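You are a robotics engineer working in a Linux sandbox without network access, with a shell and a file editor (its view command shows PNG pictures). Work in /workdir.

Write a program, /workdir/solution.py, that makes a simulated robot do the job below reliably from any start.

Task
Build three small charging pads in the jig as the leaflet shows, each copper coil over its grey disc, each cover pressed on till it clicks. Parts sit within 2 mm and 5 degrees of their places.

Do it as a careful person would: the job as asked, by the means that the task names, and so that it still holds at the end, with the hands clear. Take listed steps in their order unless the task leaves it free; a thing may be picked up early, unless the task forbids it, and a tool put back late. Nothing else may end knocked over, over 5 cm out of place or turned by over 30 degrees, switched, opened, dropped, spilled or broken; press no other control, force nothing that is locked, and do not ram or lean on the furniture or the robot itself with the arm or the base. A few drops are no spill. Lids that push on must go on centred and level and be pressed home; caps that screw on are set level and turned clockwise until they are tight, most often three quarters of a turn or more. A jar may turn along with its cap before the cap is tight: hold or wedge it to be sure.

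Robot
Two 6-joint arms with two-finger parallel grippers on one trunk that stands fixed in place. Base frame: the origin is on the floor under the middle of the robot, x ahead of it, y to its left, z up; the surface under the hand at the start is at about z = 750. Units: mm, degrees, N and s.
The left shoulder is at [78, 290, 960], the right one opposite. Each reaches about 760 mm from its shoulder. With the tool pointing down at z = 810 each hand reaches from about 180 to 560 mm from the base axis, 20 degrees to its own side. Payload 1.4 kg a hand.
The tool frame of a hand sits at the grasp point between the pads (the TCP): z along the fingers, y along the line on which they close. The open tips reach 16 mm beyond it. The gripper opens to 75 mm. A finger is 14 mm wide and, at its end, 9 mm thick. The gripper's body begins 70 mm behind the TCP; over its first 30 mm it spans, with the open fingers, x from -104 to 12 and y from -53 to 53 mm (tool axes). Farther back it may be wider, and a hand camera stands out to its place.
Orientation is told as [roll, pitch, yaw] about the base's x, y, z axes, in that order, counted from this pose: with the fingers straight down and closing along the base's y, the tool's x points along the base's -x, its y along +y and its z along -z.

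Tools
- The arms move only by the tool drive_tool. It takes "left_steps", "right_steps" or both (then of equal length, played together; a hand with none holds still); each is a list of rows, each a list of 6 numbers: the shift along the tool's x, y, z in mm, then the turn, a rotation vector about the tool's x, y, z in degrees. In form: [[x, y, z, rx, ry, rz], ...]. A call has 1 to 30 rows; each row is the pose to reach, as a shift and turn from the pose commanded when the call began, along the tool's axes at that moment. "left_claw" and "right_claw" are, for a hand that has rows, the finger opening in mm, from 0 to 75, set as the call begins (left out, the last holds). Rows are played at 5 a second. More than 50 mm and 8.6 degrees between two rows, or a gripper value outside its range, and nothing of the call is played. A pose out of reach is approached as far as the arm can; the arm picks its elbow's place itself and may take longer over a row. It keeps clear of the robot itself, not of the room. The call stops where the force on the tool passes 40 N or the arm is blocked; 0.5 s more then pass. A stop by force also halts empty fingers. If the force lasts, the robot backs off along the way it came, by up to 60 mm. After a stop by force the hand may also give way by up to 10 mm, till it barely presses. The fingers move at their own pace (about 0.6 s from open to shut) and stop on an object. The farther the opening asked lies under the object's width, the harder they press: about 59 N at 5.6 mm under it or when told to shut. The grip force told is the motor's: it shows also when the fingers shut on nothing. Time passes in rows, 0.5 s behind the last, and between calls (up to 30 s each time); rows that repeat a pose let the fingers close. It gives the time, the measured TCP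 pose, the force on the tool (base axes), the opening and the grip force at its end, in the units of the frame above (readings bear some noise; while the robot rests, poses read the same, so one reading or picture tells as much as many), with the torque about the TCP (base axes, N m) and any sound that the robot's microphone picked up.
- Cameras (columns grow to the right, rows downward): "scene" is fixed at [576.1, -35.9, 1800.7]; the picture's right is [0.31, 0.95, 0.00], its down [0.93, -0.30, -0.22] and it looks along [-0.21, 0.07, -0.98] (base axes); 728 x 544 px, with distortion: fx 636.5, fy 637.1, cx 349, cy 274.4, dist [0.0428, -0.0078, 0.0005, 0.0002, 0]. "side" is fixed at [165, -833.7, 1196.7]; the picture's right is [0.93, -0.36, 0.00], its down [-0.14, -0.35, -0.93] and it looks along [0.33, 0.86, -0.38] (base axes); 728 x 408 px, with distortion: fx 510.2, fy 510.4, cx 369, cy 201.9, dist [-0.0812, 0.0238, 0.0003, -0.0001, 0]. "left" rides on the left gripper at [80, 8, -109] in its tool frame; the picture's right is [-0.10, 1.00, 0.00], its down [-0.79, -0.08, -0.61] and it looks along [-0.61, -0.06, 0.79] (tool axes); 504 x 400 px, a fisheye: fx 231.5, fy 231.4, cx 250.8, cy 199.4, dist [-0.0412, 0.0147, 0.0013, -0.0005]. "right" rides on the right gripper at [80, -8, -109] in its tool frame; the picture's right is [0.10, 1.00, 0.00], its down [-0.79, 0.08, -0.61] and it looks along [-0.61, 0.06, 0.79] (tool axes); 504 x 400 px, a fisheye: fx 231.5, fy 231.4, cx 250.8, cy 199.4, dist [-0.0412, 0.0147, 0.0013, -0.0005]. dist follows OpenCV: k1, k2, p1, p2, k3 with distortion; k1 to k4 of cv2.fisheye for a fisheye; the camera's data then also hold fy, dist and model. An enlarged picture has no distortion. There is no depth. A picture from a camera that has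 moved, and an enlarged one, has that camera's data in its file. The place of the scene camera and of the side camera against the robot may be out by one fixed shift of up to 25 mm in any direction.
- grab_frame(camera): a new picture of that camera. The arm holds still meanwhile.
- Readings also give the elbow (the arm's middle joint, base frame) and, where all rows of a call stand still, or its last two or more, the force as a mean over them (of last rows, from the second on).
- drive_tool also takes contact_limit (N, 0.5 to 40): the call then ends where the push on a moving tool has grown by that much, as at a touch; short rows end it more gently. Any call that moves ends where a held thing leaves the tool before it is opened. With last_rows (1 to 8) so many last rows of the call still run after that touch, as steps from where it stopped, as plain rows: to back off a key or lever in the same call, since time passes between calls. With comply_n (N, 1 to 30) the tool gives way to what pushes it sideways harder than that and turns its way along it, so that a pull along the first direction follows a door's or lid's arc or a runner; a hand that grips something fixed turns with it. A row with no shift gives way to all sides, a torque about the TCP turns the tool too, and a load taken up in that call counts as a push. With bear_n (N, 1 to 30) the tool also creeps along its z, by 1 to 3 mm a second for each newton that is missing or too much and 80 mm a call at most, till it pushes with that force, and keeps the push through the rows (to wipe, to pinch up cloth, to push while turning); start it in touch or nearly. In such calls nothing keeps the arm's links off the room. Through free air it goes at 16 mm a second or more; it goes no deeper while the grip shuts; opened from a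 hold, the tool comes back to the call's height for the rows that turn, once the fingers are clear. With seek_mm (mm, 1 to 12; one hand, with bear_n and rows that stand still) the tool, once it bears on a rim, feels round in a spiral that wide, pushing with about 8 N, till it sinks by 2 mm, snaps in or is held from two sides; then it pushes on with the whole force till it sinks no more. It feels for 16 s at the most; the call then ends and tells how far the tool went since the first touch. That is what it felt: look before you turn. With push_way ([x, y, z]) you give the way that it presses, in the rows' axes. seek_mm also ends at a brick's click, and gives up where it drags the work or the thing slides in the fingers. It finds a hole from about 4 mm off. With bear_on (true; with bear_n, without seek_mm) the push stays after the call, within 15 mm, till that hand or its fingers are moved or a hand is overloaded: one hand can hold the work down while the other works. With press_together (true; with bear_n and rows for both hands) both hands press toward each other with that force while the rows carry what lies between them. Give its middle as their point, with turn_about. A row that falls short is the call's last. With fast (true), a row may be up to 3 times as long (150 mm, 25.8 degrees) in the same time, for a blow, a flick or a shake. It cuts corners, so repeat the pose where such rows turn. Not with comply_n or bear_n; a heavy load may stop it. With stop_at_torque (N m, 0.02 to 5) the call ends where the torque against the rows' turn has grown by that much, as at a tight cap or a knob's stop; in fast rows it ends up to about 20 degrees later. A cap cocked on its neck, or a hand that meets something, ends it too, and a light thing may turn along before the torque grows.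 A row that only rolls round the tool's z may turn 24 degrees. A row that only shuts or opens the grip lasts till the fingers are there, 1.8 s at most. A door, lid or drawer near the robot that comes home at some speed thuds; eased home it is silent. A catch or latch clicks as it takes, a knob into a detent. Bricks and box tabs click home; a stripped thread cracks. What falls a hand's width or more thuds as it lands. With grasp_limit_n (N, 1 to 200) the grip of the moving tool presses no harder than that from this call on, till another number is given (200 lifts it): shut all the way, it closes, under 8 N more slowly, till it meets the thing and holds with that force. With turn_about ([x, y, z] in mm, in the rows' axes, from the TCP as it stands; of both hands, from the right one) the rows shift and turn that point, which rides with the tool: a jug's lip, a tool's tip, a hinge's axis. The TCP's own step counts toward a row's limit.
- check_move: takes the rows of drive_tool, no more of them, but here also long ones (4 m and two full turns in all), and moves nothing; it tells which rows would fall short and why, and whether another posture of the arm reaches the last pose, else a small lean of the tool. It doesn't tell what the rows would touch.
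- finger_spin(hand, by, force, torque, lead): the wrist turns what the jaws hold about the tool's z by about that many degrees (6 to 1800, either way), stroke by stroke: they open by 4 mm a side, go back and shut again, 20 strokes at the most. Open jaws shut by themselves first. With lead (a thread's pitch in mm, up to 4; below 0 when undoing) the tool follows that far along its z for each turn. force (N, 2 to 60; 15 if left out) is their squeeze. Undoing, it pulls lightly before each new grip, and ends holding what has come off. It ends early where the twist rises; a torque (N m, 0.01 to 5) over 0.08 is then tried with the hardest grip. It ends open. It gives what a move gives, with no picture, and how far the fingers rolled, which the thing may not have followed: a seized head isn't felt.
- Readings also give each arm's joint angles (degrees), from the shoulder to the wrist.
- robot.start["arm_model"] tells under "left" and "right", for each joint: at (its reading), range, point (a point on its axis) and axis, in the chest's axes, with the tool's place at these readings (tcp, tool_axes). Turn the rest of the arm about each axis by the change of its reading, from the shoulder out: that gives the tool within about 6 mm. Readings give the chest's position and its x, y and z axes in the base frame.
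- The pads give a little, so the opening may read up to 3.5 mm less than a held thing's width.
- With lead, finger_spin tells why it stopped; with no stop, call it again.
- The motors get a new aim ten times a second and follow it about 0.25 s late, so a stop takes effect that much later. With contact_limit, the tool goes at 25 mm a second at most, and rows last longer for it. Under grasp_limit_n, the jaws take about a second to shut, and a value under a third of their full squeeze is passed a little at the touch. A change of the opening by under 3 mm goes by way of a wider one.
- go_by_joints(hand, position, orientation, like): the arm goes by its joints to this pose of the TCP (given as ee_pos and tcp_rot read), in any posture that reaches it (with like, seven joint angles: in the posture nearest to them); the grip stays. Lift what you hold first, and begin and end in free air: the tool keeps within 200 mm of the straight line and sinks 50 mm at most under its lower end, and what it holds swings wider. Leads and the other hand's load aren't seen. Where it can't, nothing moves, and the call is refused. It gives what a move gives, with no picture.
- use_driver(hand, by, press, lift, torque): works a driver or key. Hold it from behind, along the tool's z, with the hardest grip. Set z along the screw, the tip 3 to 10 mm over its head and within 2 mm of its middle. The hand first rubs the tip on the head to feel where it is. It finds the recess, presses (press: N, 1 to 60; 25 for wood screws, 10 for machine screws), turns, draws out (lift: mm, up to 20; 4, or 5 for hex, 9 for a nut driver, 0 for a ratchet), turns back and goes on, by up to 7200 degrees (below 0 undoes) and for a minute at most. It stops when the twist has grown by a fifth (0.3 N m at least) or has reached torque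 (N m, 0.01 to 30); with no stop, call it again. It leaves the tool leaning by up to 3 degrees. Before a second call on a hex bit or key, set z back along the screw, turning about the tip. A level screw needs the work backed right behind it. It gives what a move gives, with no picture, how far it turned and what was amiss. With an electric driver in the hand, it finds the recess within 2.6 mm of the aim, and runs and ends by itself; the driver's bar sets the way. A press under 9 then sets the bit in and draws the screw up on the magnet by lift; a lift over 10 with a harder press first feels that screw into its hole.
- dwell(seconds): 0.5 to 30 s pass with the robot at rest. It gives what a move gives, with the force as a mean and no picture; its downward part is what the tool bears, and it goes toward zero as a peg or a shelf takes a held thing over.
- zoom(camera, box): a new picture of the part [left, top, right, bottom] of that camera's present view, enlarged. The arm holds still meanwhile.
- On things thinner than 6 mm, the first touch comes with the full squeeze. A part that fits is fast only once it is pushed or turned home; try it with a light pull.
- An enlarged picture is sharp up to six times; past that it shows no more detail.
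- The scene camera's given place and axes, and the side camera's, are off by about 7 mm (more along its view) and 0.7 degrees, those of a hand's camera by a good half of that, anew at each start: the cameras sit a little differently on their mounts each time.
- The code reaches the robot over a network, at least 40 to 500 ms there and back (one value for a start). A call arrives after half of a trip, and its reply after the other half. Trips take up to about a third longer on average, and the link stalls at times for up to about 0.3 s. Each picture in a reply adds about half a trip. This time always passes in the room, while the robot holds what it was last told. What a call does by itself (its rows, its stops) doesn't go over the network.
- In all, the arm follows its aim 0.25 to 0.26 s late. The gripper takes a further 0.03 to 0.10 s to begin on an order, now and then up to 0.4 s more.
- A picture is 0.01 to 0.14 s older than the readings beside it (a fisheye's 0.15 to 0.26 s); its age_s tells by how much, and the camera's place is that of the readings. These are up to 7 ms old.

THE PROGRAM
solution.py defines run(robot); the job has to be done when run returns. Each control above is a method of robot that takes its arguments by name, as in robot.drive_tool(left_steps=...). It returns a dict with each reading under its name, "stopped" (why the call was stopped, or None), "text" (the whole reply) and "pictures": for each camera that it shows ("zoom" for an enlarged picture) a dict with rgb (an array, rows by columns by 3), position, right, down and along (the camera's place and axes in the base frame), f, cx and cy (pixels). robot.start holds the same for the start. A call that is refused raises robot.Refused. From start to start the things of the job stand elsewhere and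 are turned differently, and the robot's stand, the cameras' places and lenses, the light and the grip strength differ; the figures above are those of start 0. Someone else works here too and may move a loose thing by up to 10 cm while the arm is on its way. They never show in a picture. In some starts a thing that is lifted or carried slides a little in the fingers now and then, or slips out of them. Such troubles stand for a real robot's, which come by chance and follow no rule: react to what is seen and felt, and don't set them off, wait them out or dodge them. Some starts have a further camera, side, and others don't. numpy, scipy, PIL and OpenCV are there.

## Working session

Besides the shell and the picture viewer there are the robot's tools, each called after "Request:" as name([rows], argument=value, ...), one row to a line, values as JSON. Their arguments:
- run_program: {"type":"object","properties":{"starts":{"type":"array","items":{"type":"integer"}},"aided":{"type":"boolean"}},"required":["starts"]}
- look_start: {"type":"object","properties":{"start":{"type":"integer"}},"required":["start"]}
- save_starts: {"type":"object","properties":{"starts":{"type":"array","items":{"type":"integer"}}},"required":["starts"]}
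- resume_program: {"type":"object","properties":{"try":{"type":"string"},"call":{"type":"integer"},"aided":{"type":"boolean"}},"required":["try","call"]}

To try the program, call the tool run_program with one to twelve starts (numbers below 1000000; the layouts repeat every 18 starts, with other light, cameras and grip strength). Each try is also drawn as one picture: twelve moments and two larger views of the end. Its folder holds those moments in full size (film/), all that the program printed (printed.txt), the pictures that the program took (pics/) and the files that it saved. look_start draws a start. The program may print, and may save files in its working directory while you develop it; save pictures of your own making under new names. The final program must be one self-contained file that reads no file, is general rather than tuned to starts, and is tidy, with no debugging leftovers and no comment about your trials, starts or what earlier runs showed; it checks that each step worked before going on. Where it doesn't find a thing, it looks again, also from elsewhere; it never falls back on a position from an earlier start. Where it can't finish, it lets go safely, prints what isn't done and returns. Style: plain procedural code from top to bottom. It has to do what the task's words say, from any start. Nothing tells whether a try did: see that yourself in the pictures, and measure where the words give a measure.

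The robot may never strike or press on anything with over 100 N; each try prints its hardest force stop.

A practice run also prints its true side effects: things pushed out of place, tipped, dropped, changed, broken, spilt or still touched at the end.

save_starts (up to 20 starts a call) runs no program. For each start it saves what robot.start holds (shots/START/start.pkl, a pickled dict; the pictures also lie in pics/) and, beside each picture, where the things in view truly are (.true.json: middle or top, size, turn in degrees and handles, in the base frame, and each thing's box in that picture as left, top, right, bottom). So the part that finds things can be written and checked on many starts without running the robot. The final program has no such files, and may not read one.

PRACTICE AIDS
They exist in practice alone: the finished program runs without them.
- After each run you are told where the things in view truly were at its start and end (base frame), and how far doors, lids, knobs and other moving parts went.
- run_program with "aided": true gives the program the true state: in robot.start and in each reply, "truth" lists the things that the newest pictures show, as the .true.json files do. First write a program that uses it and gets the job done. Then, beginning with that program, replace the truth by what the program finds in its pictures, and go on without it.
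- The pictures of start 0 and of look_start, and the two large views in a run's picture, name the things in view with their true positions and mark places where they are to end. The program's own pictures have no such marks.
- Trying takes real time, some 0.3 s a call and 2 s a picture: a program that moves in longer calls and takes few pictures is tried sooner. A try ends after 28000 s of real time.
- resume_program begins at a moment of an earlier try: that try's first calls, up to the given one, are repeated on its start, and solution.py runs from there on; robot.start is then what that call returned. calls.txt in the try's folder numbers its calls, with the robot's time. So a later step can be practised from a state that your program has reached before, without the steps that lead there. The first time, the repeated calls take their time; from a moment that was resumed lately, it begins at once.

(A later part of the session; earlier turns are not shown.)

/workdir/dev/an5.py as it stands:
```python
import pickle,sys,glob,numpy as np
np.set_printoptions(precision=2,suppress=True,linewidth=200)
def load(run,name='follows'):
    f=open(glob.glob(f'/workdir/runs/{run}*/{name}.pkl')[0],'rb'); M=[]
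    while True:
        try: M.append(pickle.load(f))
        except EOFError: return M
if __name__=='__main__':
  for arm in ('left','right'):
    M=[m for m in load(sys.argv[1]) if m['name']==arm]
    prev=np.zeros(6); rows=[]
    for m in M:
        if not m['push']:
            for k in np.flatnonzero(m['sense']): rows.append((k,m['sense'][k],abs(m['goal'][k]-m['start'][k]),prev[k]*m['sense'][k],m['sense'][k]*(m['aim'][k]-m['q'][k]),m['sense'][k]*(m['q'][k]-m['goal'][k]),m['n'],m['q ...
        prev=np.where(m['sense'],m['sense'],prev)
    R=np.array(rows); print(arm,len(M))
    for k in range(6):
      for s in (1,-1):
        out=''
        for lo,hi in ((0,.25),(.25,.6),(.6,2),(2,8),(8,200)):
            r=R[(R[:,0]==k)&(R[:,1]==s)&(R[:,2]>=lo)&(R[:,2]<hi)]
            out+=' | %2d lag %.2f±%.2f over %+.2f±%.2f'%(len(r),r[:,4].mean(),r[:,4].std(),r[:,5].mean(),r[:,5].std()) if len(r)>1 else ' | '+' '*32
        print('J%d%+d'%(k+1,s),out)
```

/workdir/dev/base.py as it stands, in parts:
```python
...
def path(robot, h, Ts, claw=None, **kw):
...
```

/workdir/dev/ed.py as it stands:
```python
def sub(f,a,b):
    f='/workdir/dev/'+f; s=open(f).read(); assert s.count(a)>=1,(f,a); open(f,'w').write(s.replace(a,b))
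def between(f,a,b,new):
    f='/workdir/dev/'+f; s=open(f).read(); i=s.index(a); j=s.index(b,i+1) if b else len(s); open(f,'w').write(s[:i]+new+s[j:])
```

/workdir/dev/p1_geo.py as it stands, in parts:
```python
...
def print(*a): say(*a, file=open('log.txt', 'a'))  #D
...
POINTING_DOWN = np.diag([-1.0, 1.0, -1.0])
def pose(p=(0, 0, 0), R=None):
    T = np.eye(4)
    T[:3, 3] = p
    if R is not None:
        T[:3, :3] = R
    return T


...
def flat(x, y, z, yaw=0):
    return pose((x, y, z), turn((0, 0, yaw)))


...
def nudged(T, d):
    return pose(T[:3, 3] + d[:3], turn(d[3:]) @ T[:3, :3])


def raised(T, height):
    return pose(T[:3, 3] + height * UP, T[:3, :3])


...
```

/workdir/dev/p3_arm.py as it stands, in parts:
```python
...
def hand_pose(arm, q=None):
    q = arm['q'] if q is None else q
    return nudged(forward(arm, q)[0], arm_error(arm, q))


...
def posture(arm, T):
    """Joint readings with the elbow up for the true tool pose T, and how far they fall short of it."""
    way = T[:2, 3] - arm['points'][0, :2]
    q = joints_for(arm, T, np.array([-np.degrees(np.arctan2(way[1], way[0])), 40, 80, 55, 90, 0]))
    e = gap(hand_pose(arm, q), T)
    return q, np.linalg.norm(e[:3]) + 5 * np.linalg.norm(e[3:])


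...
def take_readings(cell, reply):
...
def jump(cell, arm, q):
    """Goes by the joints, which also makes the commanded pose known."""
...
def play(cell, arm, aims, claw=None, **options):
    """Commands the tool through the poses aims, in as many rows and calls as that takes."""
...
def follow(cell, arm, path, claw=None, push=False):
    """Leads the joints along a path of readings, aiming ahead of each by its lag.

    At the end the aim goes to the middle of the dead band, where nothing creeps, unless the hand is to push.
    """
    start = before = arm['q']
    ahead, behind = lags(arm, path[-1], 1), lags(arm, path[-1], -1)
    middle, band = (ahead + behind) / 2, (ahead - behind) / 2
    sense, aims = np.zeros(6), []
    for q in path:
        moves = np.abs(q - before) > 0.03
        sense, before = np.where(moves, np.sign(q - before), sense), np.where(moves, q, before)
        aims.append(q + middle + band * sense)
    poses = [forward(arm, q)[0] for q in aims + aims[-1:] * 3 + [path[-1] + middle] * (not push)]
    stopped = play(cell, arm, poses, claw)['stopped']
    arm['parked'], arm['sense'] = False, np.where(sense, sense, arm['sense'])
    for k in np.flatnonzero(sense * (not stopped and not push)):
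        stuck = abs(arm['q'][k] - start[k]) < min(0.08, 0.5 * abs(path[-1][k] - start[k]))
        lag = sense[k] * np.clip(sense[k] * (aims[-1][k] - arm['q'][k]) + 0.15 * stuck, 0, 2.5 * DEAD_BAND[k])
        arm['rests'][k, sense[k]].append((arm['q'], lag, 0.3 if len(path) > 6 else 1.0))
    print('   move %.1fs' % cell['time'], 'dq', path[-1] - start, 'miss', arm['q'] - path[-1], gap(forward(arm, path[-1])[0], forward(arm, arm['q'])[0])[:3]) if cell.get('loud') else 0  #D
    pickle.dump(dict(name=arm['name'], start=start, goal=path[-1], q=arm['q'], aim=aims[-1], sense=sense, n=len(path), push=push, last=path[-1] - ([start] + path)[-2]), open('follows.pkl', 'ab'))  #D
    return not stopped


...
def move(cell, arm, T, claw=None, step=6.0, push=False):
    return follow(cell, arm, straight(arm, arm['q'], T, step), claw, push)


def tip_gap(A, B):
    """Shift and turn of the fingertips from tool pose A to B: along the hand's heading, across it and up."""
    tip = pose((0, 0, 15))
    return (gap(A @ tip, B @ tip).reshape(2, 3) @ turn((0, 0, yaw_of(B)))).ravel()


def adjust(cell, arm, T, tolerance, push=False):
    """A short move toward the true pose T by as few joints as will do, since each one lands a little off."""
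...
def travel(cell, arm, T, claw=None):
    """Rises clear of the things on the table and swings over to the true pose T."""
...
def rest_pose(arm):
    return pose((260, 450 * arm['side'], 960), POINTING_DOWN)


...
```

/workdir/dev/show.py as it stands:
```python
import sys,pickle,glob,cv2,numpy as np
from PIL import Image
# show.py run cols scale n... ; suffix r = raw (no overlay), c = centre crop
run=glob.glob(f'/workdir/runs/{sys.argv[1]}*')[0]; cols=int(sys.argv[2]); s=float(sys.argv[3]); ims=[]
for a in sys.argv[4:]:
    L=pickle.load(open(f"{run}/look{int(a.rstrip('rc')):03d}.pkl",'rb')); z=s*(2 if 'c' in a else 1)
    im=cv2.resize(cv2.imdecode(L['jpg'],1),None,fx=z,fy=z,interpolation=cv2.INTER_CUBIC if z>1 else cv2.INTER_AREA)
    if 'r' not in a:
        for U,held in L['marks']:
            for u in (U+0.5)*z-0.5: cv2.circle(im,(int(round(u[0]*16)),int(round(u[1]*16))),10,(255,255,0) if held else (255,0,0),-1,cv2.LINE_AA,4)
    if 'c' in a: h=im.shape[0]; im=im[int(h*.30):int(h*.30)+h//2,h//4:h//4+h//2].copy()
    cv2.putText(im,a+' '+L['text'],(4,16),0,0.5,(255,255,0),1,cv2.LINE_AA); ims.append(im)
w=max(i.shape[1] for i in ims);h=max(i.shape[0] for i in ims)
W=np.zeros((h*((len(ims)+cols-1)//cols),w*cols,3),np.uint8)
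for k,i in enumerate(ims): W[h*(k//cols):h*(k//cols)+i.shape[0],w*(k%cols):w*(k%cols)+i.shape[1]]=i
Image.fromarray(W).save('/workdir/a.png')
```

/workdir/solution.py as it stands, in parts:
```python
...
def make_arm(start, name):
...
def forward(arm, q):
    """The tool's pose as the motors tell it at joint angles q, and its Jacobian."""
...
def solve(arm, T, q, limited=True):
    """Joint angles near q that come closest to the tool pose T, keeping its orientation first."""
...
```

```bash
cd /workdir/dev; python show.py 015 2 1.3 155c 155rc; cat > /tmp/t.py <<'EOF'
import sys; sys.path.insert(0,'/workdir/dev')
from an5 import *
M=[m for m in load('015') if m['name']=='left']
for i,m in enumerate(M[3:62]):
    s=m['sense']
    print(i,'P' if m['push'] else ' ',m['n'],m['q'][1:3].round(0),'dq',(m['goal']-m['start'])[1:4],'aim-q',(m['aim']-m['q'])[1:4],'miss',(m['q']-m['goal'])[1:4])
EOF
python /tmp/t.py | sed -E 's/ +/ /g'
```

```text
0 5 [ 15. 141.] dq [ 2.88 0.92 -4.24] aim-q [ 0.84 0.44 -0.72] miss [-0.09 0.15 -0.15]
1 6 [ 10. 139.] dq [-4.97 -1.83 6.75] aim-q [-1.06 -1.14 1.16] miss [ 0.04 0.45 -0.53]
2 16 [ 26. 109.] dq [ 16.54 -30.64 13.08] aim-q [ 0.94 -0.79 0.58] miss [0.07 0. 0.16]
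3 3 [ 30. 111.] dq [ 3.31 2.79 -6.84] aim-q [ 1.05 0.49 -0.7 ] miss [-0.09 0.13 -0.02]
4 3 [ 31. 112.] dq [ 1.28 0. -1.05] aim-q [ 1.05 -0.23 -0.73] miss [-0.02 0.08 0.03]
5 P 3 [ 32. 112.] dq [ 1.35 0. -1.18] aim-q [ 1.76 -0.16 -0.74] miss [-0.72 0.01 0.02]
6 P 4 [ 32. 111.] dq [ 1.76 0. -0.83] aim-q [ 2.63 -0.08 -1.66] miss [-1.58 -0.07 0.94]
7 P 6 [ 32. 112.] dq [ 1.75 1.55 -3.46] aim-q [ 2.33 1.56 -3.3 ] miss [-1.29 -1.06 2.58]
8 1 [ 32. 112.] dq [0. 0. 0.] aim-q [ 0.06 -0.06 -0.26] miss [-0.11 -0.08 0.22]
9 5 [ 29. 110.] dq [-3.42 -1.48 4.85] aim-q [-1.43 -0.69 0.76] miss [ 0.29 -0.1 -0.14]
10 16 [ 24. 111.] dq [-5.48 0.55 6.17] aim-q [-1.32 0.46 0.33] miss [0.13 0.14 0.43]
11 4 [ 29. 114.] dq [ 4.84 3.09 -8.56] aim-q [ 0.72 0.89 -0.95] miss [ 0.29 -0.39 0.23]
12 6 [ 30. 115.] dq [ 1.92 1.41 -3.41] aim-q [ 1.05 0.7 -0.91] miss [-0.3 0.11 -0.01]
13 1 [ 30. 115.] dq [ 0.23 0. -0.25] aim-q [ 1.13 -0.03 -0.7 ] miss [-0.2 0.01 -0.21]
14 1 [ 30. 116.] dq [0. 0.32 0. ] aim-q [-0.05 0.24 -0.22] miss [-0.05 0.51 0.05]
15 2 [ 30. 115.] dq [ 0. -0.51 0. ] aim-q [-0.1 -0.7 -0.1] miss [-0. -0.09 -0.08]
16 6 [ 27. 114.] dq [-3.49 -1.55 5.02] aim-q [-1.29 -0.93 0.73] miss [-0. 0.22 -0.29]
17 16 [41. 83.] dq [ 14.31 -30.5 17.8 ] aim-q [ 0.85 -0.53 0.61] miss [ 0.17 -0.24 0.08]
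18 3 [43. 87.] dq [ 2.21 3.16 -6.08] aim-q [ 1.31 -0.02 -0.29] miss [-0.39 0.62 -0.46]
19 3 [44. 87.] dq [ 1.03 0. -0.83] aim-q [ 1.37 -0.18 -0.61] miss [-0.16 -0.08 0.25]
20 1 [45. 87.] dq [ 0.27 0. -0.28] aim-q [ 1.03 -0.28 -0.74] miss [0.26 0.02 0.23]
21 1 [45. 87.] dq [-0.33 0. -0.24] aim-q [-1.48 -0.34 -0.44] miss [ 0.25 0.07 -0.25]
22 1 [45. 87.] dq [-0.44 0.28 0. ] aim-q [-1.94 0.51 0.06] miss [ 0.48 -0.43 -0.03]
23 P 3 [44. 87.] dq [ 0. 1.51 -2.12] aim-q [-0.25 1.34 -1.49] miss [-0.07 -1.01 0.9 ]
24 2 [43. 88.] dq [-1.14 0.99 0. ] aim-q [-1.73 0.58 0.06] miss [-0.08 -0.25 -0.04]
25 2 [43. 88.] dq [0. 0.36 0. ] aim-q [-0.22 0.68 0.11] miss [-0.08 -0.23 -0.09]
26 1 [43. 89.] dq [0. 0.35 0. ] aim-q [-0.24 0.57 0.07] miss [-0.05 -0.03 -0.05]
27 P 3 [44. 88.] dq [ 1.2 0. -0.77] aim-q [ 1.79 0.07 -0.82] miss [-0.62 -0.11 0.23]
28 P 4 [45. 88.] dq [ 1.57 0. -0.83] aim-q [ 1.86 0.19 -1.4 ] miss [-0.69 -0.23 0.81]
29 1 [44. 88.] dq [0. 0. 0.] aim-q [-0.17 -0.1 -0.03] miss [-0.12 0.07 0.05]
30 5 [42. 87.] dq [-2.66 -1.6 4.22] aim-q [-1.56 -0.97 0.78] miss [-0.2 0.37 -0.15]
31 16 [43. 78.] dq [ 1.77 -8.79 7.01] aim-q [ 1.06 -0.32 0.08] miss [ 0.01 -0.48 0.65]
32 4 [47. 81.] dq [ 3.5 3.92 -7.43] aim-q [ 0.93 1.07 -1.01] miss [ 0.13 -0.52 0.31]
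33 6 [48. 84.] dq [ 1.17 1.96 -3.12] aim-q [ 1.47 0.57 -0.65] miss [-0.5 0.4 -0.3]
34 1 [48. 85.] dq [ 0. 0.58 -0.74] aim-q [-0.07 0.34 -0.59] miss [-0.02 0.39 -0.19]
35 1 [48. 84.] dq [ 0. -0.45 0.27] aim-q [-0.13 -0.83 0.39] miss [ 0.03 0.32 -0.07]
36 1 [48. 84.] dq [ 0. -0.38 0.17] aim-q [-0.19 -0.37 0.24] miss [ 0.09 -0.4 0.15]
37 1 [48. 84.] dq [0.18 0. 0.15] aim-q [ 1.36 -0.24 0.59] miss [-0.14 0.25 -0.27]
38 6 [46. 83.] dq [-2.45 -1.71 4.23] aim-q [-1.64 -0.99 0.77] miss [ 0.22 0.44 -0.33]
39 18 [61. 46.] dq [ 15.84 -36.38 20.46] aim-q [ 1.31 -0.66 0.55] miss [-0.2 -0.11 0.08]
40 3 [62. 51.] dq [ 1.42 4.02 -5.34] aim-q [ 1.83 -0.69 -0.05] miss [-0.63 1.26 -0.66]
41 3 [63. 52.] dq [ 0.85 0. -0.68] aim-q [ 1.85 -0.8 0.22] miss [-0.22 0.51 -0.42]
42 1 [63. 52.] dq [ 0. 0. -0.3] aim-q [ 0.13 -0.29 -0.46] miss [ 0.01 -0. 0.34]
43 1 [63. 52.] dq [ 0. 0. -0.29] aim-q [ 0.15 -0.28 -0.52] miss [-0.01 -0.01 0.17]
44 1 [63. 52.] dq [ 0. 0. -0.25] aim-q [ 0.09 -0.24 -0.63] miss [ 0.04 -0.05 0.21]
45 P 3 [64. 52.] dq [ 0.87 0. -0.73] aim-q [ 1.71 -0.2 -0.63] miss [-0. -0.09 0.08]
46 1 [63. 52.] dq [0. 0. 0.] aim-q [ 0.29 -0.43 0.01] miss [-0.16 0.14 0.01]
47 5 [63. 49.] dq [-1.57 -2.72 4.3 ] aim-q [-2.14 -0.7 0.57] miss [ 0.7 -0. 0.01]
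48 15 [44. 76.] dq [-19.2 27.4 -18.99] aim-q [-1.84 0.62 -0.51] miss [ 0.31 -0.06 -0.14]
49 4 [46. 81.] dq [ 2.43 4.65 -7.37] aim-q [ 1.03 1.1 -1.11] miss [ 0.19 -0.52 0.51]
50 6 [48. 81.] dq [ 2.25 0. -1.52] aim-q [ 1.21 0.09 -0.83] miss [-0.13 -0.02 -0.09]
51 1 [48. 81.] dq [0. 0.26 0. ] aim-q [-0.17 1.05 0.01] miss [-0.09 -0.14 -0.15]
52 1 [48. 81.] dq [0. 0.27 0. ] aim-q [-0.26 1.03 -0.16] miss [-0. -0.08 0.02]
53 6 [46. 79.] dq [-2.41 -1.74 4.12] aim-q [-2.01 -0.58 0.41] miss [ 0.32 -0.18 0.19]
54 9 [ 20. 114.] dq [-26.05 35.4 -8.37] aim-q [-1.23 0.71 -0.84] miss [-0.28 -0.12 0.16]
55 3 [ 24. 117.] dq [ 4.1 2.29 -5.99] aim-q [ 1.03 0.41 -0.64] miss [ 0.1 0.22 -0.09]
56 3 [ 25. 117.] dq [ 1.07 0. -1.09] aim-q [ 1.08 -0.13 -0.87] miss [-0.01 0.01 0.2 ]
57 1 [ 25. 117.] dq [ 0. 0. -0.27] aim-q [-0.19 -0.04 -0.79] miss [ 0.04 -0.08 0.03]
58 P 3 [ 27. 117.] dq [ 1.58 0. -1.04] aim-q [ 1.25 -0.19 -0.97] miss [-0.17 0.06 0.21]
```

View /workdir/a.png

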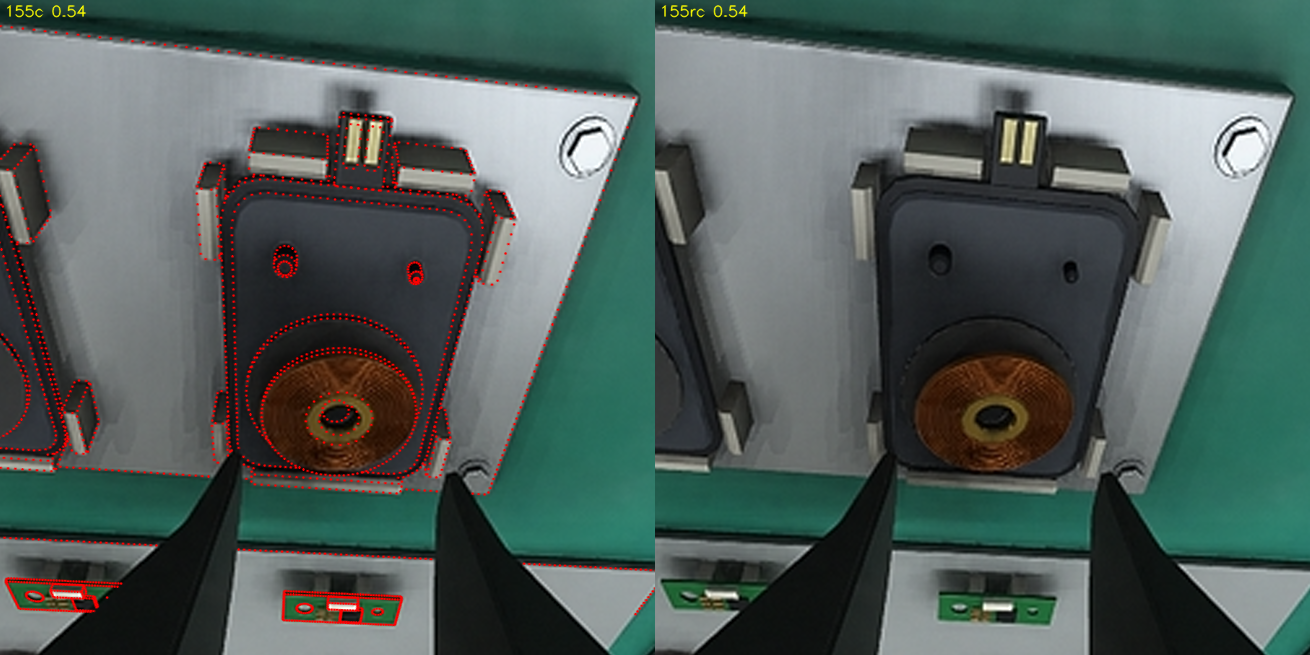

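```bash
cd /workdir/dev; cat > /tmp/t.py <<'EOF'
import sys; sys.path.insert(0,'/workdir/dev'); sys.path.insert(0,'/workdir')
from an5 import *
from solution import *
print=say
S=pickle.load(open('/workdir/shots/4/start.pkl','rb'))
for name in ('left',):
  arm=make_arm(S,name)
  M=[m for m in load('015') if m['name']==name]
  for i,m in enumerate(M):
    s=m['sense']
    if m['push'] or not s[1:4].all() or (np.abs(m['q']-m['start'])[1:4]<0.3).any(): continue
    T,J=forward(arm,m['q']); u=T[:3,3]-arm['points'][0]; u[2]=0; u/=np.linalg.norm(u)
    d=np.linalg.solve(J,np.r_[u,0,0,0]); dz=np.linalg.solve(J,np.r_[0,0,1,0,0,0])
    band=np.array([0.75+0.0016*np.linalg.norm((T[:3,3]-arm['points'][0])[:2]),.68,.62])
    e=(m['aim']-m['q'])[1:4]-s[1:4]*band-[-.15,-.1,0]
    A=np.c_[d[1:4],dz[1:4],[0,0,1]]; c=np.linalg.solve(A,e)
    r1=(d[1:4]@e)/(d[1:4]@d[1:4])
    print(i,m['n'],m['q'][:3].round(0),'rad move %.1f last %.1f z %.1f'%(u@(J[:3]@(m['goal']-m['start'])),u@(J[:3]@m['last']),J[2]@m['last']),'r %.1f'%r1,'res',e-r1*d[1:4])
EOF
python /tmp/t.py | sed -E 's/ +/ /g'
```

```text
0 14 [36. 32. 82.] rad move 141.6 last 1.0 z -0.4 r -0.7 res [-0. -0.05 -0.12]
1 15 [-12. 2. 137.] rad move -166.9 last -1.0 z -0.4 r 0.2 res [ 0.24 0.22 -0.11]
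2 4 [-12. 12. 140.] rad move 2.2 last 1.4 z -10.9 r -0.6 res [-0.13 -0.16 -0.23]
3 5 [-11. 15. 141.] rad move 1.6 last 0.3 z -2.8 r 0.0 res [-0.14 -0.13 -0.1 ]
4 6 [-11. 10. 139.] rad move -1.1 last 0.0 z 4.1 r 1.7 res [-0.09 0.03 0.45]
5 16 [ 37. 26. 109.] rad move 85.8 last 0.6 z 0.0 r -0.3 res [-0.13 -0.09 -0.01]
6 3 [ 37. 30. 111.] rad move 0.2 last 0.4 z -9.8 r 0.0 res [-0.08 -0.08 -0.08]
12 5 [ 37. 29. 110.] rad move -1.1 last -0.1 z 5.0 r -0.1 res [0.01 0.06 0.15]
13 16 [ -7. 24. 111.] rad move 15.0 last 0.1 z 0.0 r 0.2 res [ 0.07 -0.06 -0.31]
14 4 [ -7. 29. 114.] rad move 0.5 last 0.6 z -9.6 r -1.6 res [-0.15 -0.15 -0.15]
15 6 [ -7. 30. 115.] rad move -1.7 last -0.3 z -2.6 r -0.7 res [ 0.03 -0.07 -0.21]
19 6 [ -7. 27. 114.] rad move -0.9 last -0.0 z 4.1 r 0.7 res [0.03 0.04 0.04]
20 16 [49. 41. 83.] rad move 49.1 last 0.3 z 0.0 r -0.8 res [-0.2 -0.07 0.12]
21 3 [49. 43. 87.] rad move 0.2 last 0.3 z -9.6 r 1.4 res [-0.22 -0.08 0.09]
33 5 [50. 42. 87.] rad move -1.1 last -0.1 z 5.0 r 0.5 res [-0.11 -0.03 0.09]
34 16 [-4. 43. 78.] rad move 40.1 last 0.3 z 0.0 r -1.4 res [ 0.07 -0.09 -0.3 ]
35 4 [-5. 47. 81.] rad move -2.5 last -0.2 z -10.4 r -1.5 res [-0.06 -0.09 -0.12]
36 6 [-5. 48. 84.] rad move -2.7 last -0.5 z -2.7 r 0.1 res [ 0.14 0.05 -0.06]
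41 6 [-5. 46. 83.] rad move -0.6 last 0.0 z 4.1 r 0.4 res [-0.13 -0.04 0.07]
42 18 [57. 61. 46.] rad move 24.0 last 0.2 z 0.0 r -0.2 res [-0. -0. -0.01]
43 3 [57. 62. 51.] rad move -1.6 last -0.2 z -9.7 r 1.7 res [-0.15 -0.08 -0.01]
50 5 [57. 63. 49.] rad move -0.8 last -0.0 z 5.0 r -0.3 res [-0.35 -0.15 0.06]
51 15 [16. 44. 76.] rad move -26.7 last -0.2 z 0.1 r -0.2 res [-0.18 -0.04 0.14]
52 4 [16. 46. 81.] rad move -3.2 last -0.4 z -9.3 r -1.5 res [ 0.04 -0.08 -0.22]
56 6 [16. 46. 79.] rad move -0.9 last -0.0 z 4.2 r -0.9 res [-0.21 -0.14 -0.06]
57 9 [ 40. 20. 114.] rad move -118.1 last -3.0 z 0.1 r -0.1 res [ 0.22 0.1 -0.21]
58 3 [ 40. 24. 117.] rad move -1.2 last -0.1 z -10.2 r 0.2 res [-0.14 -0.1 -0.04]
63 5 [ 40. 23. 115.] rad move -1.2 last -0.1 z 5.1 r -0.5 res [-0.14 -0.05 0.14]
64 8 [25. 49. 66.] rad move 114.2 last 2.9 z 0.3 r 0.2 res [ 0.02 -0.02 -0.07]
65 4 [25. 52. 70.] rad move -1.2 last 0.1 z -9.9 r 1.8 res [ 0.08 0.01 -0.07]
68 6 [25. 52. 68.] rad move -0.9 last -0.0 z 4.2 r -0.9 res [-0.29 -0.16 -0. ]
69 10 [51. 34. 92.] rad move -59.0 last -1.1 z 0.1 r 0.6 res [ 0.05 0. -0.07]
70 3 [51. 37. 95.] rad move -1.3 last -0.2 z -10.3 r 0.3 res [-0.12 -0.06 0.03]
78 5 [51. 37. 92.] rad move -1.1 last -0.1 z 5.1 r -1.6 res [ 0.03 -0.11 -0.31]
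79 8 [32. 62. 43.] rad move 75.3 last 1.9 z 0.2 r 0.5 res [-0.44 -0.27 -0.1 ]
80 3 [32. 63. 49.] rad move 1.0 last 0.8 z -11.5 r -0.2 res [-0.18 -0.23 -0.27]
86 6 [32. 62. 51.] rad move -0.7 last -0.0 z 4.2 r -0.2 res [-0.57 -0.29 0.02]
87 11 [59. 55. 56.] rad move 1.2 last 0.0 z 0.1 r -1.1 res [-0.34 -0.22 -0.09]
88 3 [59. 55. 61.] rad move -0.5 last 0.1 z -8.8 r -0.1 res [ 0.08 -0.05 -0.19]
97 2 [59. 58. 59.] rad move -2.4 last -1.2 z 1.5 r -0.2 res [ 0.07 -0. -0.09]
118 5 [59. 56. 57.] rad move -1.1 last -0.1 z 5.1 r 0.2 res [-0.2 -0.15 -0.1 ]
119 3 [59. 54. 51.] rad move -3.9 last -0.7 z 8.9 r 0.7 res [ 0.37 0.13 -0.17]
120 19 [-29. 8. 100.] rad move -188.9 last -0.7 z 0.4 r -0.1 res [0.06 0.06 0.11]
121 14 [28. 44. 77.] rad move 122.5 last 0.9 z -0.9 r -0.0 res [ 0.05 -0.02 -0.11]
122 4 [28. 47. 80.] rad move -1.3 last 0.0 z -9.6 r 0.1 res [ 0.1 -0.01 -0.14]
125 6 [28. 47. 79.] rad move -1.0 last -0.1 z 4.2 r 0.6 res [-0.23 -0.11 0.04]
126 7 [ 41. 22. 112.] rad move -114.5 last -5.6 z 0.2 r -1.7 res [ 0.17 0.01 -0.32]
127 3 [ 41. 26. 115.] rad move -3.3 last -0.7 z -10.5 r -0.6 res [-0.04 -0.07 -0.12]
133 5 [ 41. 25. 113.] rad move -1.3 last -0.1 z 5.0 r 0.9 res [0.02 0.05 0.1 ]
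134 3 [ 41. 19. 110.] rad move -3.4 last -0.6 z 8.8 r 2.1 res [0.18 0.15 0.08]
135 14 [-29. 8. 100.] rad move -14.1 last -0.1 z 0.8 r 1.0 res [0.04 0.04 0.03]
136 14 [ 38. 26. 108.] rad move 52.0 last 0.4 z -0.9 r 1.2 res [ 0.01 -0.01 -0.04]
137 11 [ 38. 30. 110.] rad move -0.8 last -0.1 z -2.7 r 0.4 res [-0.02 -0.03 -0.04]
144 6 [49. 40. 85.] rad move 71.2 last 5.6 z 0.5 r -0.7 res [-0.16 -0.05 0.1 ]
145 10 [49. 42. 88.] rad move -1.9 last -0.2 z -2.7 r 0.3 res [ 0.11 0. -0.14]
152 4 [48. 38. 82.] rad move -4.7 last -0.6 z 8.8 r -0.2 res [0. 0. 0.01]
153 16 [-29. 8. 100.] rad move -87.6 last -0.5 z 0.6 r 1.2 res [0.09 0.09 0.08]
```

```bash
cd /workdir/dev; cat > x1.py <<'EOF'


def run(robot):
    cell = dict(robot=robot, arms=[make_arm(robot.start, name) for name in ('left', 'right')], pads=[{}, {}, {}])
    take_readings(cell, robot.start)
    for arm in cell['arms']:
        jump(cell, arm, posture(arm, rest_pose(arm))[0])
    arm = cell['arms'][0]
    T = pose((480, 290, 880), POINTING_DOWN)
    travel(cell, arm, T)
    base = arm['aim']
    def go(tag, Ts):
        r = play(cell, arm, Ts)
        print(tag, 'F', np.array(r['left_mean force']) if 'left_mean force' in r else arm['force'], 'M', r['left_torque'], 'aim-q', solve(arm, arm['aim'], arm['q'], False) - arm['q'], 'q', arm['q'][1:4])
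        return r
    for x in (0, .4, .8, 1.2, 1.6, 2.0, 1.6, 1.2, .8, .4, 0, -.4, -.8, -1.2, -1.6, -2, 0):
        A = nudged(base, np.r_[x, 0, 0, 0, 0, 0])
        go('x %.1f' % x, [A])
        go('   hold', [A] * 3)
    for dz in (-30, 30, -10, 10):
        move(cell, arm, raised(hand_pose(arm), dz), step=10)
        A = arm['aim']
        go('dz %d' % dz, [A] * 3)
        go('   dither', [A @ flat(0, 0, 0, a) for a in (.4, -.4, .4, -.4, 0, 0, 0)])
        go('   hold', [A] * 3)
    print(list(go('end', [A] * 3).keys()), go('end', [A] * 3)['pictures'].keys())
EOF
cat p1_geo.py p2_vis.py p3_arm.py p4_job.py x1.py > ../solution.py
```

```text
(no output)
```

Request:
run_program(starts=[4], aided=true)

```text
start 4: the program ran to its end; ended at 86 s after 55 calls; force stops 0; side effects: none; picture: runs/016_start4/film.png
truly, at the start (base frame, mm): bottom shell middle [299.0, 305.0, 771.0], turned -3.0 degrees; ferrite disc middle [493.0, 192.0, 767.0], turned -89.0 degrees; copper coil middle [495.0, -36.0, 767.0], turned -89.0 degrees; circuit board middle [417.0, 101.0, 768.0], turned -89.0 degrees; bottom shell middle [399.0, 300.0, 771.0], turned -3.0 degrees; ferrite disc middle [494.0, 116.0, 767.0], turned -89.0 degrees; copper coil middle [496.0, -112.0, 767.0], turned -89.0 degrees; circuit board middle [418.0, 1.0, 768.0], turned -89.0 degrees; bottom shell middle [499.0, 295.0, 771.0], turned -3.0 degrees; ferrite disc middle [494.0, 40.0, 767.0], turned -89.0 degrees; copper coil middle [497.0, -188.0, 767.0], turned -89.0 degrees; circuit board middle [419.0, -99.0, 768.0], turned -89.0 degrees; top cover middle [264.0, -307.0, 771.0], turned -1.0 degrees; top cover middle [364.0, -308.0, 771.0], turned -1.0 degrees; top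 cover middle [464.0, -309.0, 771.0], turned -1.0 degrees; shell board middle [399.0, 307.0, 758.0], turned -93.0 degrees
truly, at the end (base frame, mm): bottom shell middle [299.0, 305.0, 771.0], turned -3.0 degrees; ferrite disc middle [493.0, 192.0, 767.0], turned -89.0 degrees; copper coil middle [495.0, -36.0, 767.0], turned -89.0 degrees; circuit board middle [417.0, 101.0, 768.0], turned -89.0 degrees; bottom shell middle [399.0, 300.0, 771.0], turned -3.0 degrees; ferrite disc middle [494.0, 116.0, 767.0], turned -89.0 degrees; copper coil middle [496.0, -112.0, 767.0], turned -89.0 degrees; circuit board middle [418.0, 1.0, 768.0], turned -89.0 degrees; bottom shell middle [499.0, 295.0, 771.0], turned -3.0 degrees; ferrite disc middle [494.0, 40.0, 767.0], turned -89.0 degrees; copper coil middle [497.0, -188.0, 767.0], turned -89.0 degrees; circuit board middle [419.0, -99.0, 768.0], turned -89.0 degrees; top cover middle [264.0, -307.0, 771.0], turned -1.0 degrees; top cover middle [364.0, -308.0, 771.0], turned -1.0 degrees; top cover middle [464.0, -309.0, 771.0], turned -1.0 degrees; shell board middle [399.0, 307.0, 758.0], turned -93.0 degrees
```

```bash
cd /workdir; sed -E 's/ +/ /g' runs/016*/log.txt | cut -c1-400
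```

```text
x 0.0 F [-4.93 0.18 -1.32] M [0.01, -0.06, 0.02] aim-q [ 0.08 0.41 -0.42 -0.09 -0.1 -0.02] q [46.46 61.91 71.72]
 hold F [-4.88 0.11 -1.05] M [0.0, -0.04, -0.01] aim-q [ 0.08 0.41 -0.42 -0.09 -0.1 -0.02] q [46.46 61.91 71.72]
x 0.4 F [-8.9 1.1 -1.1] M [-0.02, -0.06, 0.0] aim-q [ 0.15 0.55 -0.53 0.07 -0.1 0.06] q [46.43 61.82 71.65]
 hold F [-9.2 0.32 -1.93] M [0.02, -0.07, 0.03] aim-q [ 0.16 0.5 -0.41 0.01 -0.1 0.06] q [46.49 61.7 71.72]
x 0.8 F [-10.7 0.2 -1.6] M [-0.02, -0.06, 0.01] aim-q [ 0.08 0.67 -0.31 0.04 -0.11 -0.02] q [46.43 61.39 71.77]
 hold F [-10.16 0.35 -1.68] M [0.04, -0.07, 0.02] aim-q [ 0.07 0.65 -0.2 0.04 -0.11 -0.03] q [46.45 61.28 71.77]
x 1.2 F [-10.2 0.7 -1.7] M [0.05, -0.06, 0.02] aim-q [ 0.07 0.77 -0.41 0.14 -0.11 -0.03] q [46.45 61.28 71.77]
 hold F [-9.63 0.34 -1.4 ] M [-0.02, -0.1, 0.0] aim-q [ 0.07 0.74 -0.35 0.11 -0.11 -0.03] q [46.48 61.23 71.79]
x 1.6 F [-9.6 1.3 -1.6] M [0.01, -0.06, -0.01] aim-q [ 0.07 0.83 -0.51 0.18 -0.11 -0.03] q [46.51 61.18 71.81]
 hold F [-9.04 0.13 -1.61] M [0.04, -0.08, 0.0] aim-q [ 0.07 0.8 -0.44 0.14 -0.11 -0.03] q [46.54 61.11 71.86]
x 2.0 F [-9.2 0.8 -1.4] M [0.02, -0.05, 0.0] aim-q [ 0.07 0.89 -0.6 0.21 -0.11 -0.03] q [46.57 61.05 71.88]
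 hold F [-8.69 0.15 -1.47] M [0.02, -0.05, 0.0] aim-q [ 0.07 0.86 -0.55 0.19 -0.11 -0.03] q [46.6 61. 71.9]
x 1.6 F [-8. 0.1 -1.6] M [-0.02, -0.05, 0.0] aim-q [ 0.07 0.74 -0.34 0.09 -0.11 -0.03] q [46.6 61. 71.9]
 hold F [-8.29 0.12 -1.23] M [0.0, -0.05, 0.04] aim-q [ 0.06 0.81 -0.44 0.23 -0.11 -0.04] q [46.53 61.1 71.77]
x 1.2 F [-5.8 0.2 -0.6] M [0.01, -0.05, -0.01] aim-q [ 0.04 0.63 -0.12 0.09 -0.11 -0.06] q [46.59 61. 71.81]
 hold F [-5.87 -0.03 -0.64] M [0.03, -0.08, -0.06] aim-q [ 0.03 0.63 -0.12 0.09 -0.11 -0.07] q [46.59 61. 71.81]
x 0.8 F [-5.8 0.7 -0.3] M [0.0, -0.04, 0.0] aim-q [ 0.03 0.51 0.09 -0. -0.11 -0.07] q [46.59 61. 71.81]
 hold F [-5.78 0.3 -0.61] M [0.02, -0.06, 0.03] aim-q [ 0.03 0.48 0.14 -0.02 -0.11 -0.07] q [46.62 60.94 71.84]
x 0.4 F [-6. 1.2 -0.1] M [0.03, -0.05, 0.01] aim-q [ 0.03 0.36 0.33 -0.09 -0.11 -0.07] q [46.62 60.96 71.81]
 hold F [-5.27 0.33 -0.31] M [0.03, -0.07, -0.04] aim-q [ 0.03 0.36 0.33 -0.09 -0.11 -0.07] q [46.62 60.96 71.81]
x 0.0 F [-2.8 -0.4 0.6] M [0.03, -0.05, -0.04] aim-q [ 0.01 0.19 0.64 -0.23 -0.11 0.01] q [46.68 60.86 71.86]
 hold F [-1.94 0.06 0.4 ] M [0.02, -0.01, -0.01] aim-q [ 0.01 0.21 0.59 -0.21 -0.11 0.01] q [46.65 60.91 71.84]
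x -0.4 F [-1.7 -0.8 -0.5] M [-0.01, 0.01, 0.01] aim-q [ 0.02 0.1 0.78 -0.27 -0.11 0.02] q [46.65 60.93 71.82]
 hold F [-1.71 0.09 0.45] M [-0.03, -0.02, 0.01] aim-q [ 0. 0.1 0.78 -0.27 -0.11 0. ] q [46.65 60.93 71.82]
x -0.8 F [ 3.4 -0.1 2.5] M [0.03, 0.01, 0.0] aim-q [ 0.08 -0.05 1.03 -0.38 -0.11 -0.02] q [46.68 60.88 71.84]
 hold F [2.88 0.09 1.63] M [0.0, 0.0, -0.01] aim-q [ 0.08 -0.02 0.96 -0.34 -0.11 -0.02] q [46.65 60.95 71.79]
x -1.2 F [2.8 0.5 1.6] M [0.01, 0.0, -0.02] aim-q [ 0.08 -0.14 1.14 -0.41 -0.11 -0.02] q [46.66 60.97 71.77]
 hold F [2.48 0.01 1.58] M [0.04, 0.02, 0.02] aim-q [ 0.08 -0.11 1.07 -0.36 -0.11 -0.02] q [46.63 61.04 71.73]
x -1.6 F [ 4.3 -1. 1.9] M [0.02, 0.0, 0.0] aim-q [ 0.03 -0.23 0.87 -0.45 -0.1 0.03] q [46.63 61.44 71.72]
 hold F [ 4.63 -0.09 1.76] M [0.01, 0.02, -0.04] aim-q [ 0.03 -0.24 0.81 -0.47 -0.1 0.03] q [46.65 61.5 71.75]
x -2.0 F [ 4.8 -0.3 0.8] M [0.04, -0.01, -0.02] aim-q [ 0.08 -0.33 0.94 -0.51 -0.1 -0.02] q [46.62 61.58 71.7 ]
 hold F [ 4.61 -0.17 1.35] M [-0.01, 0.04, -0.03] aim-q [ 0.08 -0.43 1.09 -0.67 -0.1 -0.02] q [46.71 61.43 71.86]
x 0.0 F [-3.5 0. -1.3] M [0.05, -0.03, 0.01] aim-q [ 0.02 0.24 -0.1 -0.14 -0.1 0.02] q [46.63 61.6 71.77]
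 hold F [-3.38 0.19 -0.47] M [0.0, -0.02, -0.03] aim-q [ 0.02 0.21 -0.05 -0.16 -0.1 0.02] q [46.66 61.55 71.79]
dz -30 F [-0.91 0.43 -0.46] M [0.0, 0.01, 0.0] aim-q [ 0.03 0.12 -0.6 0.24 -0.04 -0.01] q [47.83 66.87 65.51]
 dither F [-2.53 0.3 -0.93] M [0.02, -0.05, 0.03] aim-q [ 0.08 0.15 -0.64 0.25 -0.04 -0.06] q [47.79 66.9 65.5 ]
 hold F [-2.61 0.15 -0.96] M [0.01, -0.01, -0.01] aim-q [ 0.08 0.12 -0.59 0.23 -0.04 -0.06] q [47.82 66.85 65.52]
dz 30 F [ 0.34 0.15 -0.94] M [0.02, 0.01, -0.01] aim-q [-0.07 -0.51 -0.13 0.25 -0.04 -0.01] q [47.33 61.73 71.34]
 dither F [4.02 0.32 0. ] M [-0.02, 0.02, -0.03] aim-q [-0.07 -0.44 -0.21 0.36 -0.04 -0.01] q [47.26 61.81 71.23]
 hold F [ 4. 0.11 -0.14] M [0.0, 0.01, -0.02] aim-q [-0.07 -0.44 -0.21 0.36 -0.04 -0.01] q [47.26 61.81 71.23]
dz -10 F [ 0.34 0.32 -0.41] M [-0.01, -0.01, -0.01] aim-q [ 0.01 -0.37 -0.13 -0.02 -0.04 -0.03] q [47.79 63.35 69.36]
 dither F [ 2.48 -0.03 -0.07] M [-0.03, 0.04, 0.04] aim-q [ 0.06 -0.36 -0.12 -0.04 -0.04 0.02] q [47.78 63.34 69.37]
 hold F [ 2.37 0.25 -0.31] M [-0.01, 0.0, 0.01] aim-q [ 0.06 -0.36 -0.1 -0.06 -0.04 0.02] q [47.78 63.32 69.39]
dz 10 F [2.17 0.18 0.16] M [-0.02, 0.04, -0.03] aim-q [ 0.05 -0.15 -0.07 -0.06 -0.05 0. ] q [47.39 61.42 71.59]
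 dither F [ 1.84 -0.18 0.04] M [0.01, 0.03, -0.04] aim-q [ 0.04 -0.15 -0.07 -0.06 -0.04 -0.01] q [47.39 61.42 71.59]
 hold F [ 1.85 0.11 -0.47] M [0.0, 0.03, -0.01] aim-q [ 0.04 -0.15 -0.05 -0.08 -0.04 -0.01] q [47.39 61.4 71.61]
end F [ 2. 0.22 -0.04] M [-0.01, 0.03, -0.01] aim-q [ 0.04 -0.15 -0.05 -0.08 -0.04 -0.01] q [47.39 61.4 71.61]
end F [2.1 0.16 0.08] M [0.01, 0.04, -0.01] aim-q [ 0.04 -0.15 -0.05 -0.08 -0.04 -0.01] q [47.39 61.4 71.61]
['stopped', 'text', 'time', 'left_ee_pos', 'left_tcp_rot', 'left_contact_force', 'left_mean force', 'left_torque', 'left_gripper_width', 'left_gripper_force', 'left_joint angles', 'left_elbow', 'right_ee_pos', 'right_tcp_rot', 'right_contact_force', 'right_mean force', 'right_torque', 'right_gripper_width', 'right_gripper_force', 'right_joint angles', 'right_elbow', "left joints allow a turn about
```

```bash
cd /workdir/dev; cat > /tmp/e4.py <<'EOF'
import sys; sys.path.insert(0,'/workdir/dev')
from ed import *
sub('p3_arm.py',"""    poses = [forward(arm, q)[0] for q in aims + aims[-1:] * 3 + [path[-1] + middle] * (not push)]
    stopped = play(cell, arm, poses, claw)['stopped']
""","""    rows = np.array(aims + aims[-1:] * 4)
    rows[::-1, 5] += cell.get('wob', 0.42) * ((-1.0) ** np.arange(len(rows)) * (sense[5] or 1) - sense[5])
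    rows = list(rows) + [path[-1] + middle] * (not push)
    stopped = play(cell, arm, [forward(arm, q)[0] for q in rows], claw)['stopped']
""")
EOF
python /tmp/e4.py; cat > x1.py <<'EOF'


def run(robot):
    cell = dict(robot=robot, arms=[make_arm(robot.start, name) for name in ('left', 'right')], pads=[{}, {}, {}])
    take_readings(cell, robot.start)
    for arm in cell['arms']:
        jump(cell, arm, posture(arm, rest_pose(arm))[0])
    arm = cell['arms'][0]
    rng = np.random.default_rng(0)
    tol = (0.6, 0.6, 1.5, 1.2, 1.2, 0.8)
    for P in ((500, 290, 850), (320, 0, 850)):
      for wob in (0.42, 0):
        cell['wob'] = wob
        T = pose(P, POINTING_DOWN)
        if wob: travel(cell, arm, raised(T, 30))
        E = []
        for i in range(5):
            A = nudged(T, np.r_[rng.normal(0, 1.5, 3), 0, 0, 0])
            move(cell, arm, raised(A, 30), step=10); e = [tip_gap(hand_pose(arm), raised(A, 30))[:3]]
            move(cell, arm, A, step=8); e += [tip_gap(hand_pose(arm), A)[:3]]
            A = nudged(A, np.r_[rng.normal(0, 1.5, 3), 0, 0, 0])
            adjust(cell, arm, A, tol); e += [tip_gap(hand_pose(arm), A)[:3]]
            adjust(cell, arm, raised(A, -8), tol); e += [tip_gap(hand_pose(arm), raised(A, -8))[:3]]
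            print(P, wob, *e); E.append(e)
        print('rms', np.sqrt((np.array(E) ** 2).mean(0)).ravel())
EOF
cat p1_geo.py p2_vis.py p3_arm.py p4_job.py x1.py > ../solution.py
```

```text
(no output)
```

Request:
run_program(starts=[4], aided=true)

```text
start 4: the program ran to its end; ended at 217 s after 84 calls; force stops 0; side effects: none; picture: runs/017_start4/film.png
truly, at the start (base frame, mm): bottom shell middle [299.0, 305.0, 771.0], turned -3.0 degrees; ferrite disc middle [493.0, 192.0, 767.0], turned -89.0 degrees; copper coil middle [495.0, -36.0, 767.0], turned -89.0 degrees; circuit board middle [417.0, 101.0, 768.0], turned -89.0 degrees; bottom shell middle [399.0, 300.0, 771.0], turned -3.0 degrees; ferrite disc middle [494.0, 116.0, 767.0], turned -89.0 degrees; copper coil middle [496.0, -112.0, 767.0], turned -89.0 degrees; circuit board middle [418.0, 1.0, 768.0], turned -89.0 degrees; bottom shell middle [499.0, 295.0, 771.0], turned -3.0 degrees; ferrite disc middle [494.0, 40.0, 767.0], turned -89.0 degrees; copper coil middle [497.0, -188.0, 767.0], turned -89.0 degrees; circuit board middle [419.0, -99.0, 768.0], turned -89.0 degrees; top cover middle [264.0, -307.0, 771.0], turned -1.0 degrees; top cover middle [364.0, -308.0, 771.0], turned -1.0 degrees; top cover middle [464.0, -309.0, 771.0], turned -1.0 degrees; shell board middle [399.0, 307.0, 758.0], turned -93.0 degrees
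truly, at the end (base frame, mm): bottom shell middle [299.0, 305.0, 771.0], turned -3.0 degrees; ferrite disc middle [493.0, 192.0, 767.0], turned -89.0 degrees; copper coil middle [495.0, -36.0, 767.0], turned -89.0 degrees; circuit board middle [417.0, 101.0, 768.0], turned -89.0 degrees; bottom shell middle [399.0, 300.0, 771.0], turned -3.0 degrees; ferrite disc middle [494.0, 116.0, 767.0], turned -89.0 degrees; copper coil middle [496.0, -112.0, 767.0], turned -89.0 degrees; circuit board middle [418.0, 1.0, 768.0], turned -89.0 degrees; bottom shell middle [499.0, 295.0, 771.0], turned -3.0 degrees; ferrite disc middle [494.0, 40.0, 767.0], turned -89.0 degrees; copper coil middle [497.0, -188.0, 767.0], turned -89.0 degrees; circuit board middle [419.0, -99.0, 768.0], turned -89.0 degrees; top cover middle [264.0, -307.0, 771.0], turned -1.0 degrees; top cover middle [364.0, -308.0, 771.0], turned -1.0 degrees; top cover middle [464.0, -309.0, 771.0], turned -1.0 degrees; peg board middle [465.0, 2.0, 761.0], turned -89.0 degrees
```

```bash
cd /workdir; sed -E 's/ +/ /g' runs/017*/log.txt | cut -c1-400
```

```text
(500, 290, 850) 0.42 [ 0.04 0.4 -0.64] [-2.22 -0.6 3.36] [-1. 0.7 3.2] [-0.57 0.18 -0.6 ]
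(500, 290, 850) 0.42 [ 1.27 -0.95 0.64] [1.72 0.43 0.14] [-0.04 0.81 1.01] [ 0.97 0.06 -2.09]
(500, 290, 850) 0.42 [ 0.74 1.05 -1.17] [-1.06 0.3 1.53] [-0.39 0.57 1.86] [ 0.18 0.01 -0.34]
(500, 290, 850) 0.42 [-0.87 -0.66 1.21] [-1.1 -0.46 0.01] [0.36 0.63 0.83] [-0.37 -0.2 0.03]
(500, 290, 850) 0.42 [0.04 0.03 0.28] [-0.51 0.09 1.68] [-1.48 0.32 1.61] [-1.42 0.42 0.61]
rms [0.76 0.72 0.86 1.45 0.42 1.82 0.83 0.63 1.9 0.83 0.22 1.02]
(500, 290, 850) 0 [-0.34 -0.39 0.06] [-1.21 0.49 -0.24] [ 0.11 -0.13 1.79] [-0.07 0.07 -0.81]
(500, 290, 850) 0 [-0.74 0.39 -0.62] [-0.19 0.37 -0.62] [-1.26 0.27 1.05] [-1.34 -0.73 1.75]
(500, 290, 850) 0 [-0.12 1.05 0.6 ] [ 1.49 -0.87 -1.4 ] [-0.7 -0.65 -0.46] [ 1.04 -0.5 -1.97]
(500, 290, 850) 0 [ 0.83 -0.45 -1.66] [-1.21 0.48 1.34] [ 0.76 -0.47 -0.08] [-1.3 -0.57 2.02]
(500, 290, 850) 0 [ 0.13 -0.44 -0.96] [-0.12 0.51 -0.66] [-0.01 -0.63 -1.05] [ 2.52 -0.6 -2.25]
rms [0.53 0.6 0.94 1.02 0.57 0.96 0.73 0.47 1.06 1.48 0.54 1.83]
(320, 0, 850) 0.42 [-1.15 1.26 2.41] [-0.47 -0.22 1.51] [-0.08 -0.84 -1.08] [ 0.06 -0.39 -0.48]
(320, 0, 850) 0.42 [ 0.45 -0.11 -1.25] [-0.48 -0.28 -0.15] [-0.07 1.84 0.28] [0.43 0.21 0.67]
(320, 0, 850) 0.42 [0.12 0.9 0.03] [-0.21 0.03 -0.67] [-0.03 -0.74 0.33] [ 0.82 0.05 -0.07]
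(320, 0, 850) 0.42 [ 0.35 -1.26 -1.72] [-0.17 0.7 0.68] [-0.1 -0.04 -0.65] [-0.33 -0.11 0.94]
(320, 0, 850) 0.42 [ 0.7 -1. -1.73] [-0.58 -0.8 -0.33] [-1.22 0.56 1.81] [ 0.48 -0.27 -0.8 ]
rms [0.66 1. 1.63 0.42 0.5 0.81 0.55 1. 1. 0.49 0.24 0.67]
(320, 0, 850) 0 [0.56 0.46 0.35] [ 0.36 -0.81 -1.05] [ 0.93 -0.44 0.5 ] [-0.45 0.1 0.6 ]
(320, 0, 850) 0 [ 1.06 -0.47 0.69] [ 0.33 0.15 -0.81] [ 0.28 -1.03 0.07] [ 0.73 -1.05 -2.63]
(320, 0, 850) 0 [-1.18 1.01 -0.19] [-0.85 0.64 0.31] [-0.11 0.08 0.74] [ 0.59 -1.5 -1.26]
(320, 0, 850) 0 [-1.15 0.72 0.13] [-1.38 1.05 0.13] [ 1.41 -1.52 0.73] [-0.87 0.31 -0.47]
(320, 0, 850) 0 [-0.17 0.24 1.33] [-0.74 1.16 -0.17] [ 0.13 0.07 -0.32] [-0.73 -0.04 2.08]
rms [0.91 0.64 0.7 0.83 0.84 0.62 0.77 0.85 0.54 0.69 0.83 1.64]
```

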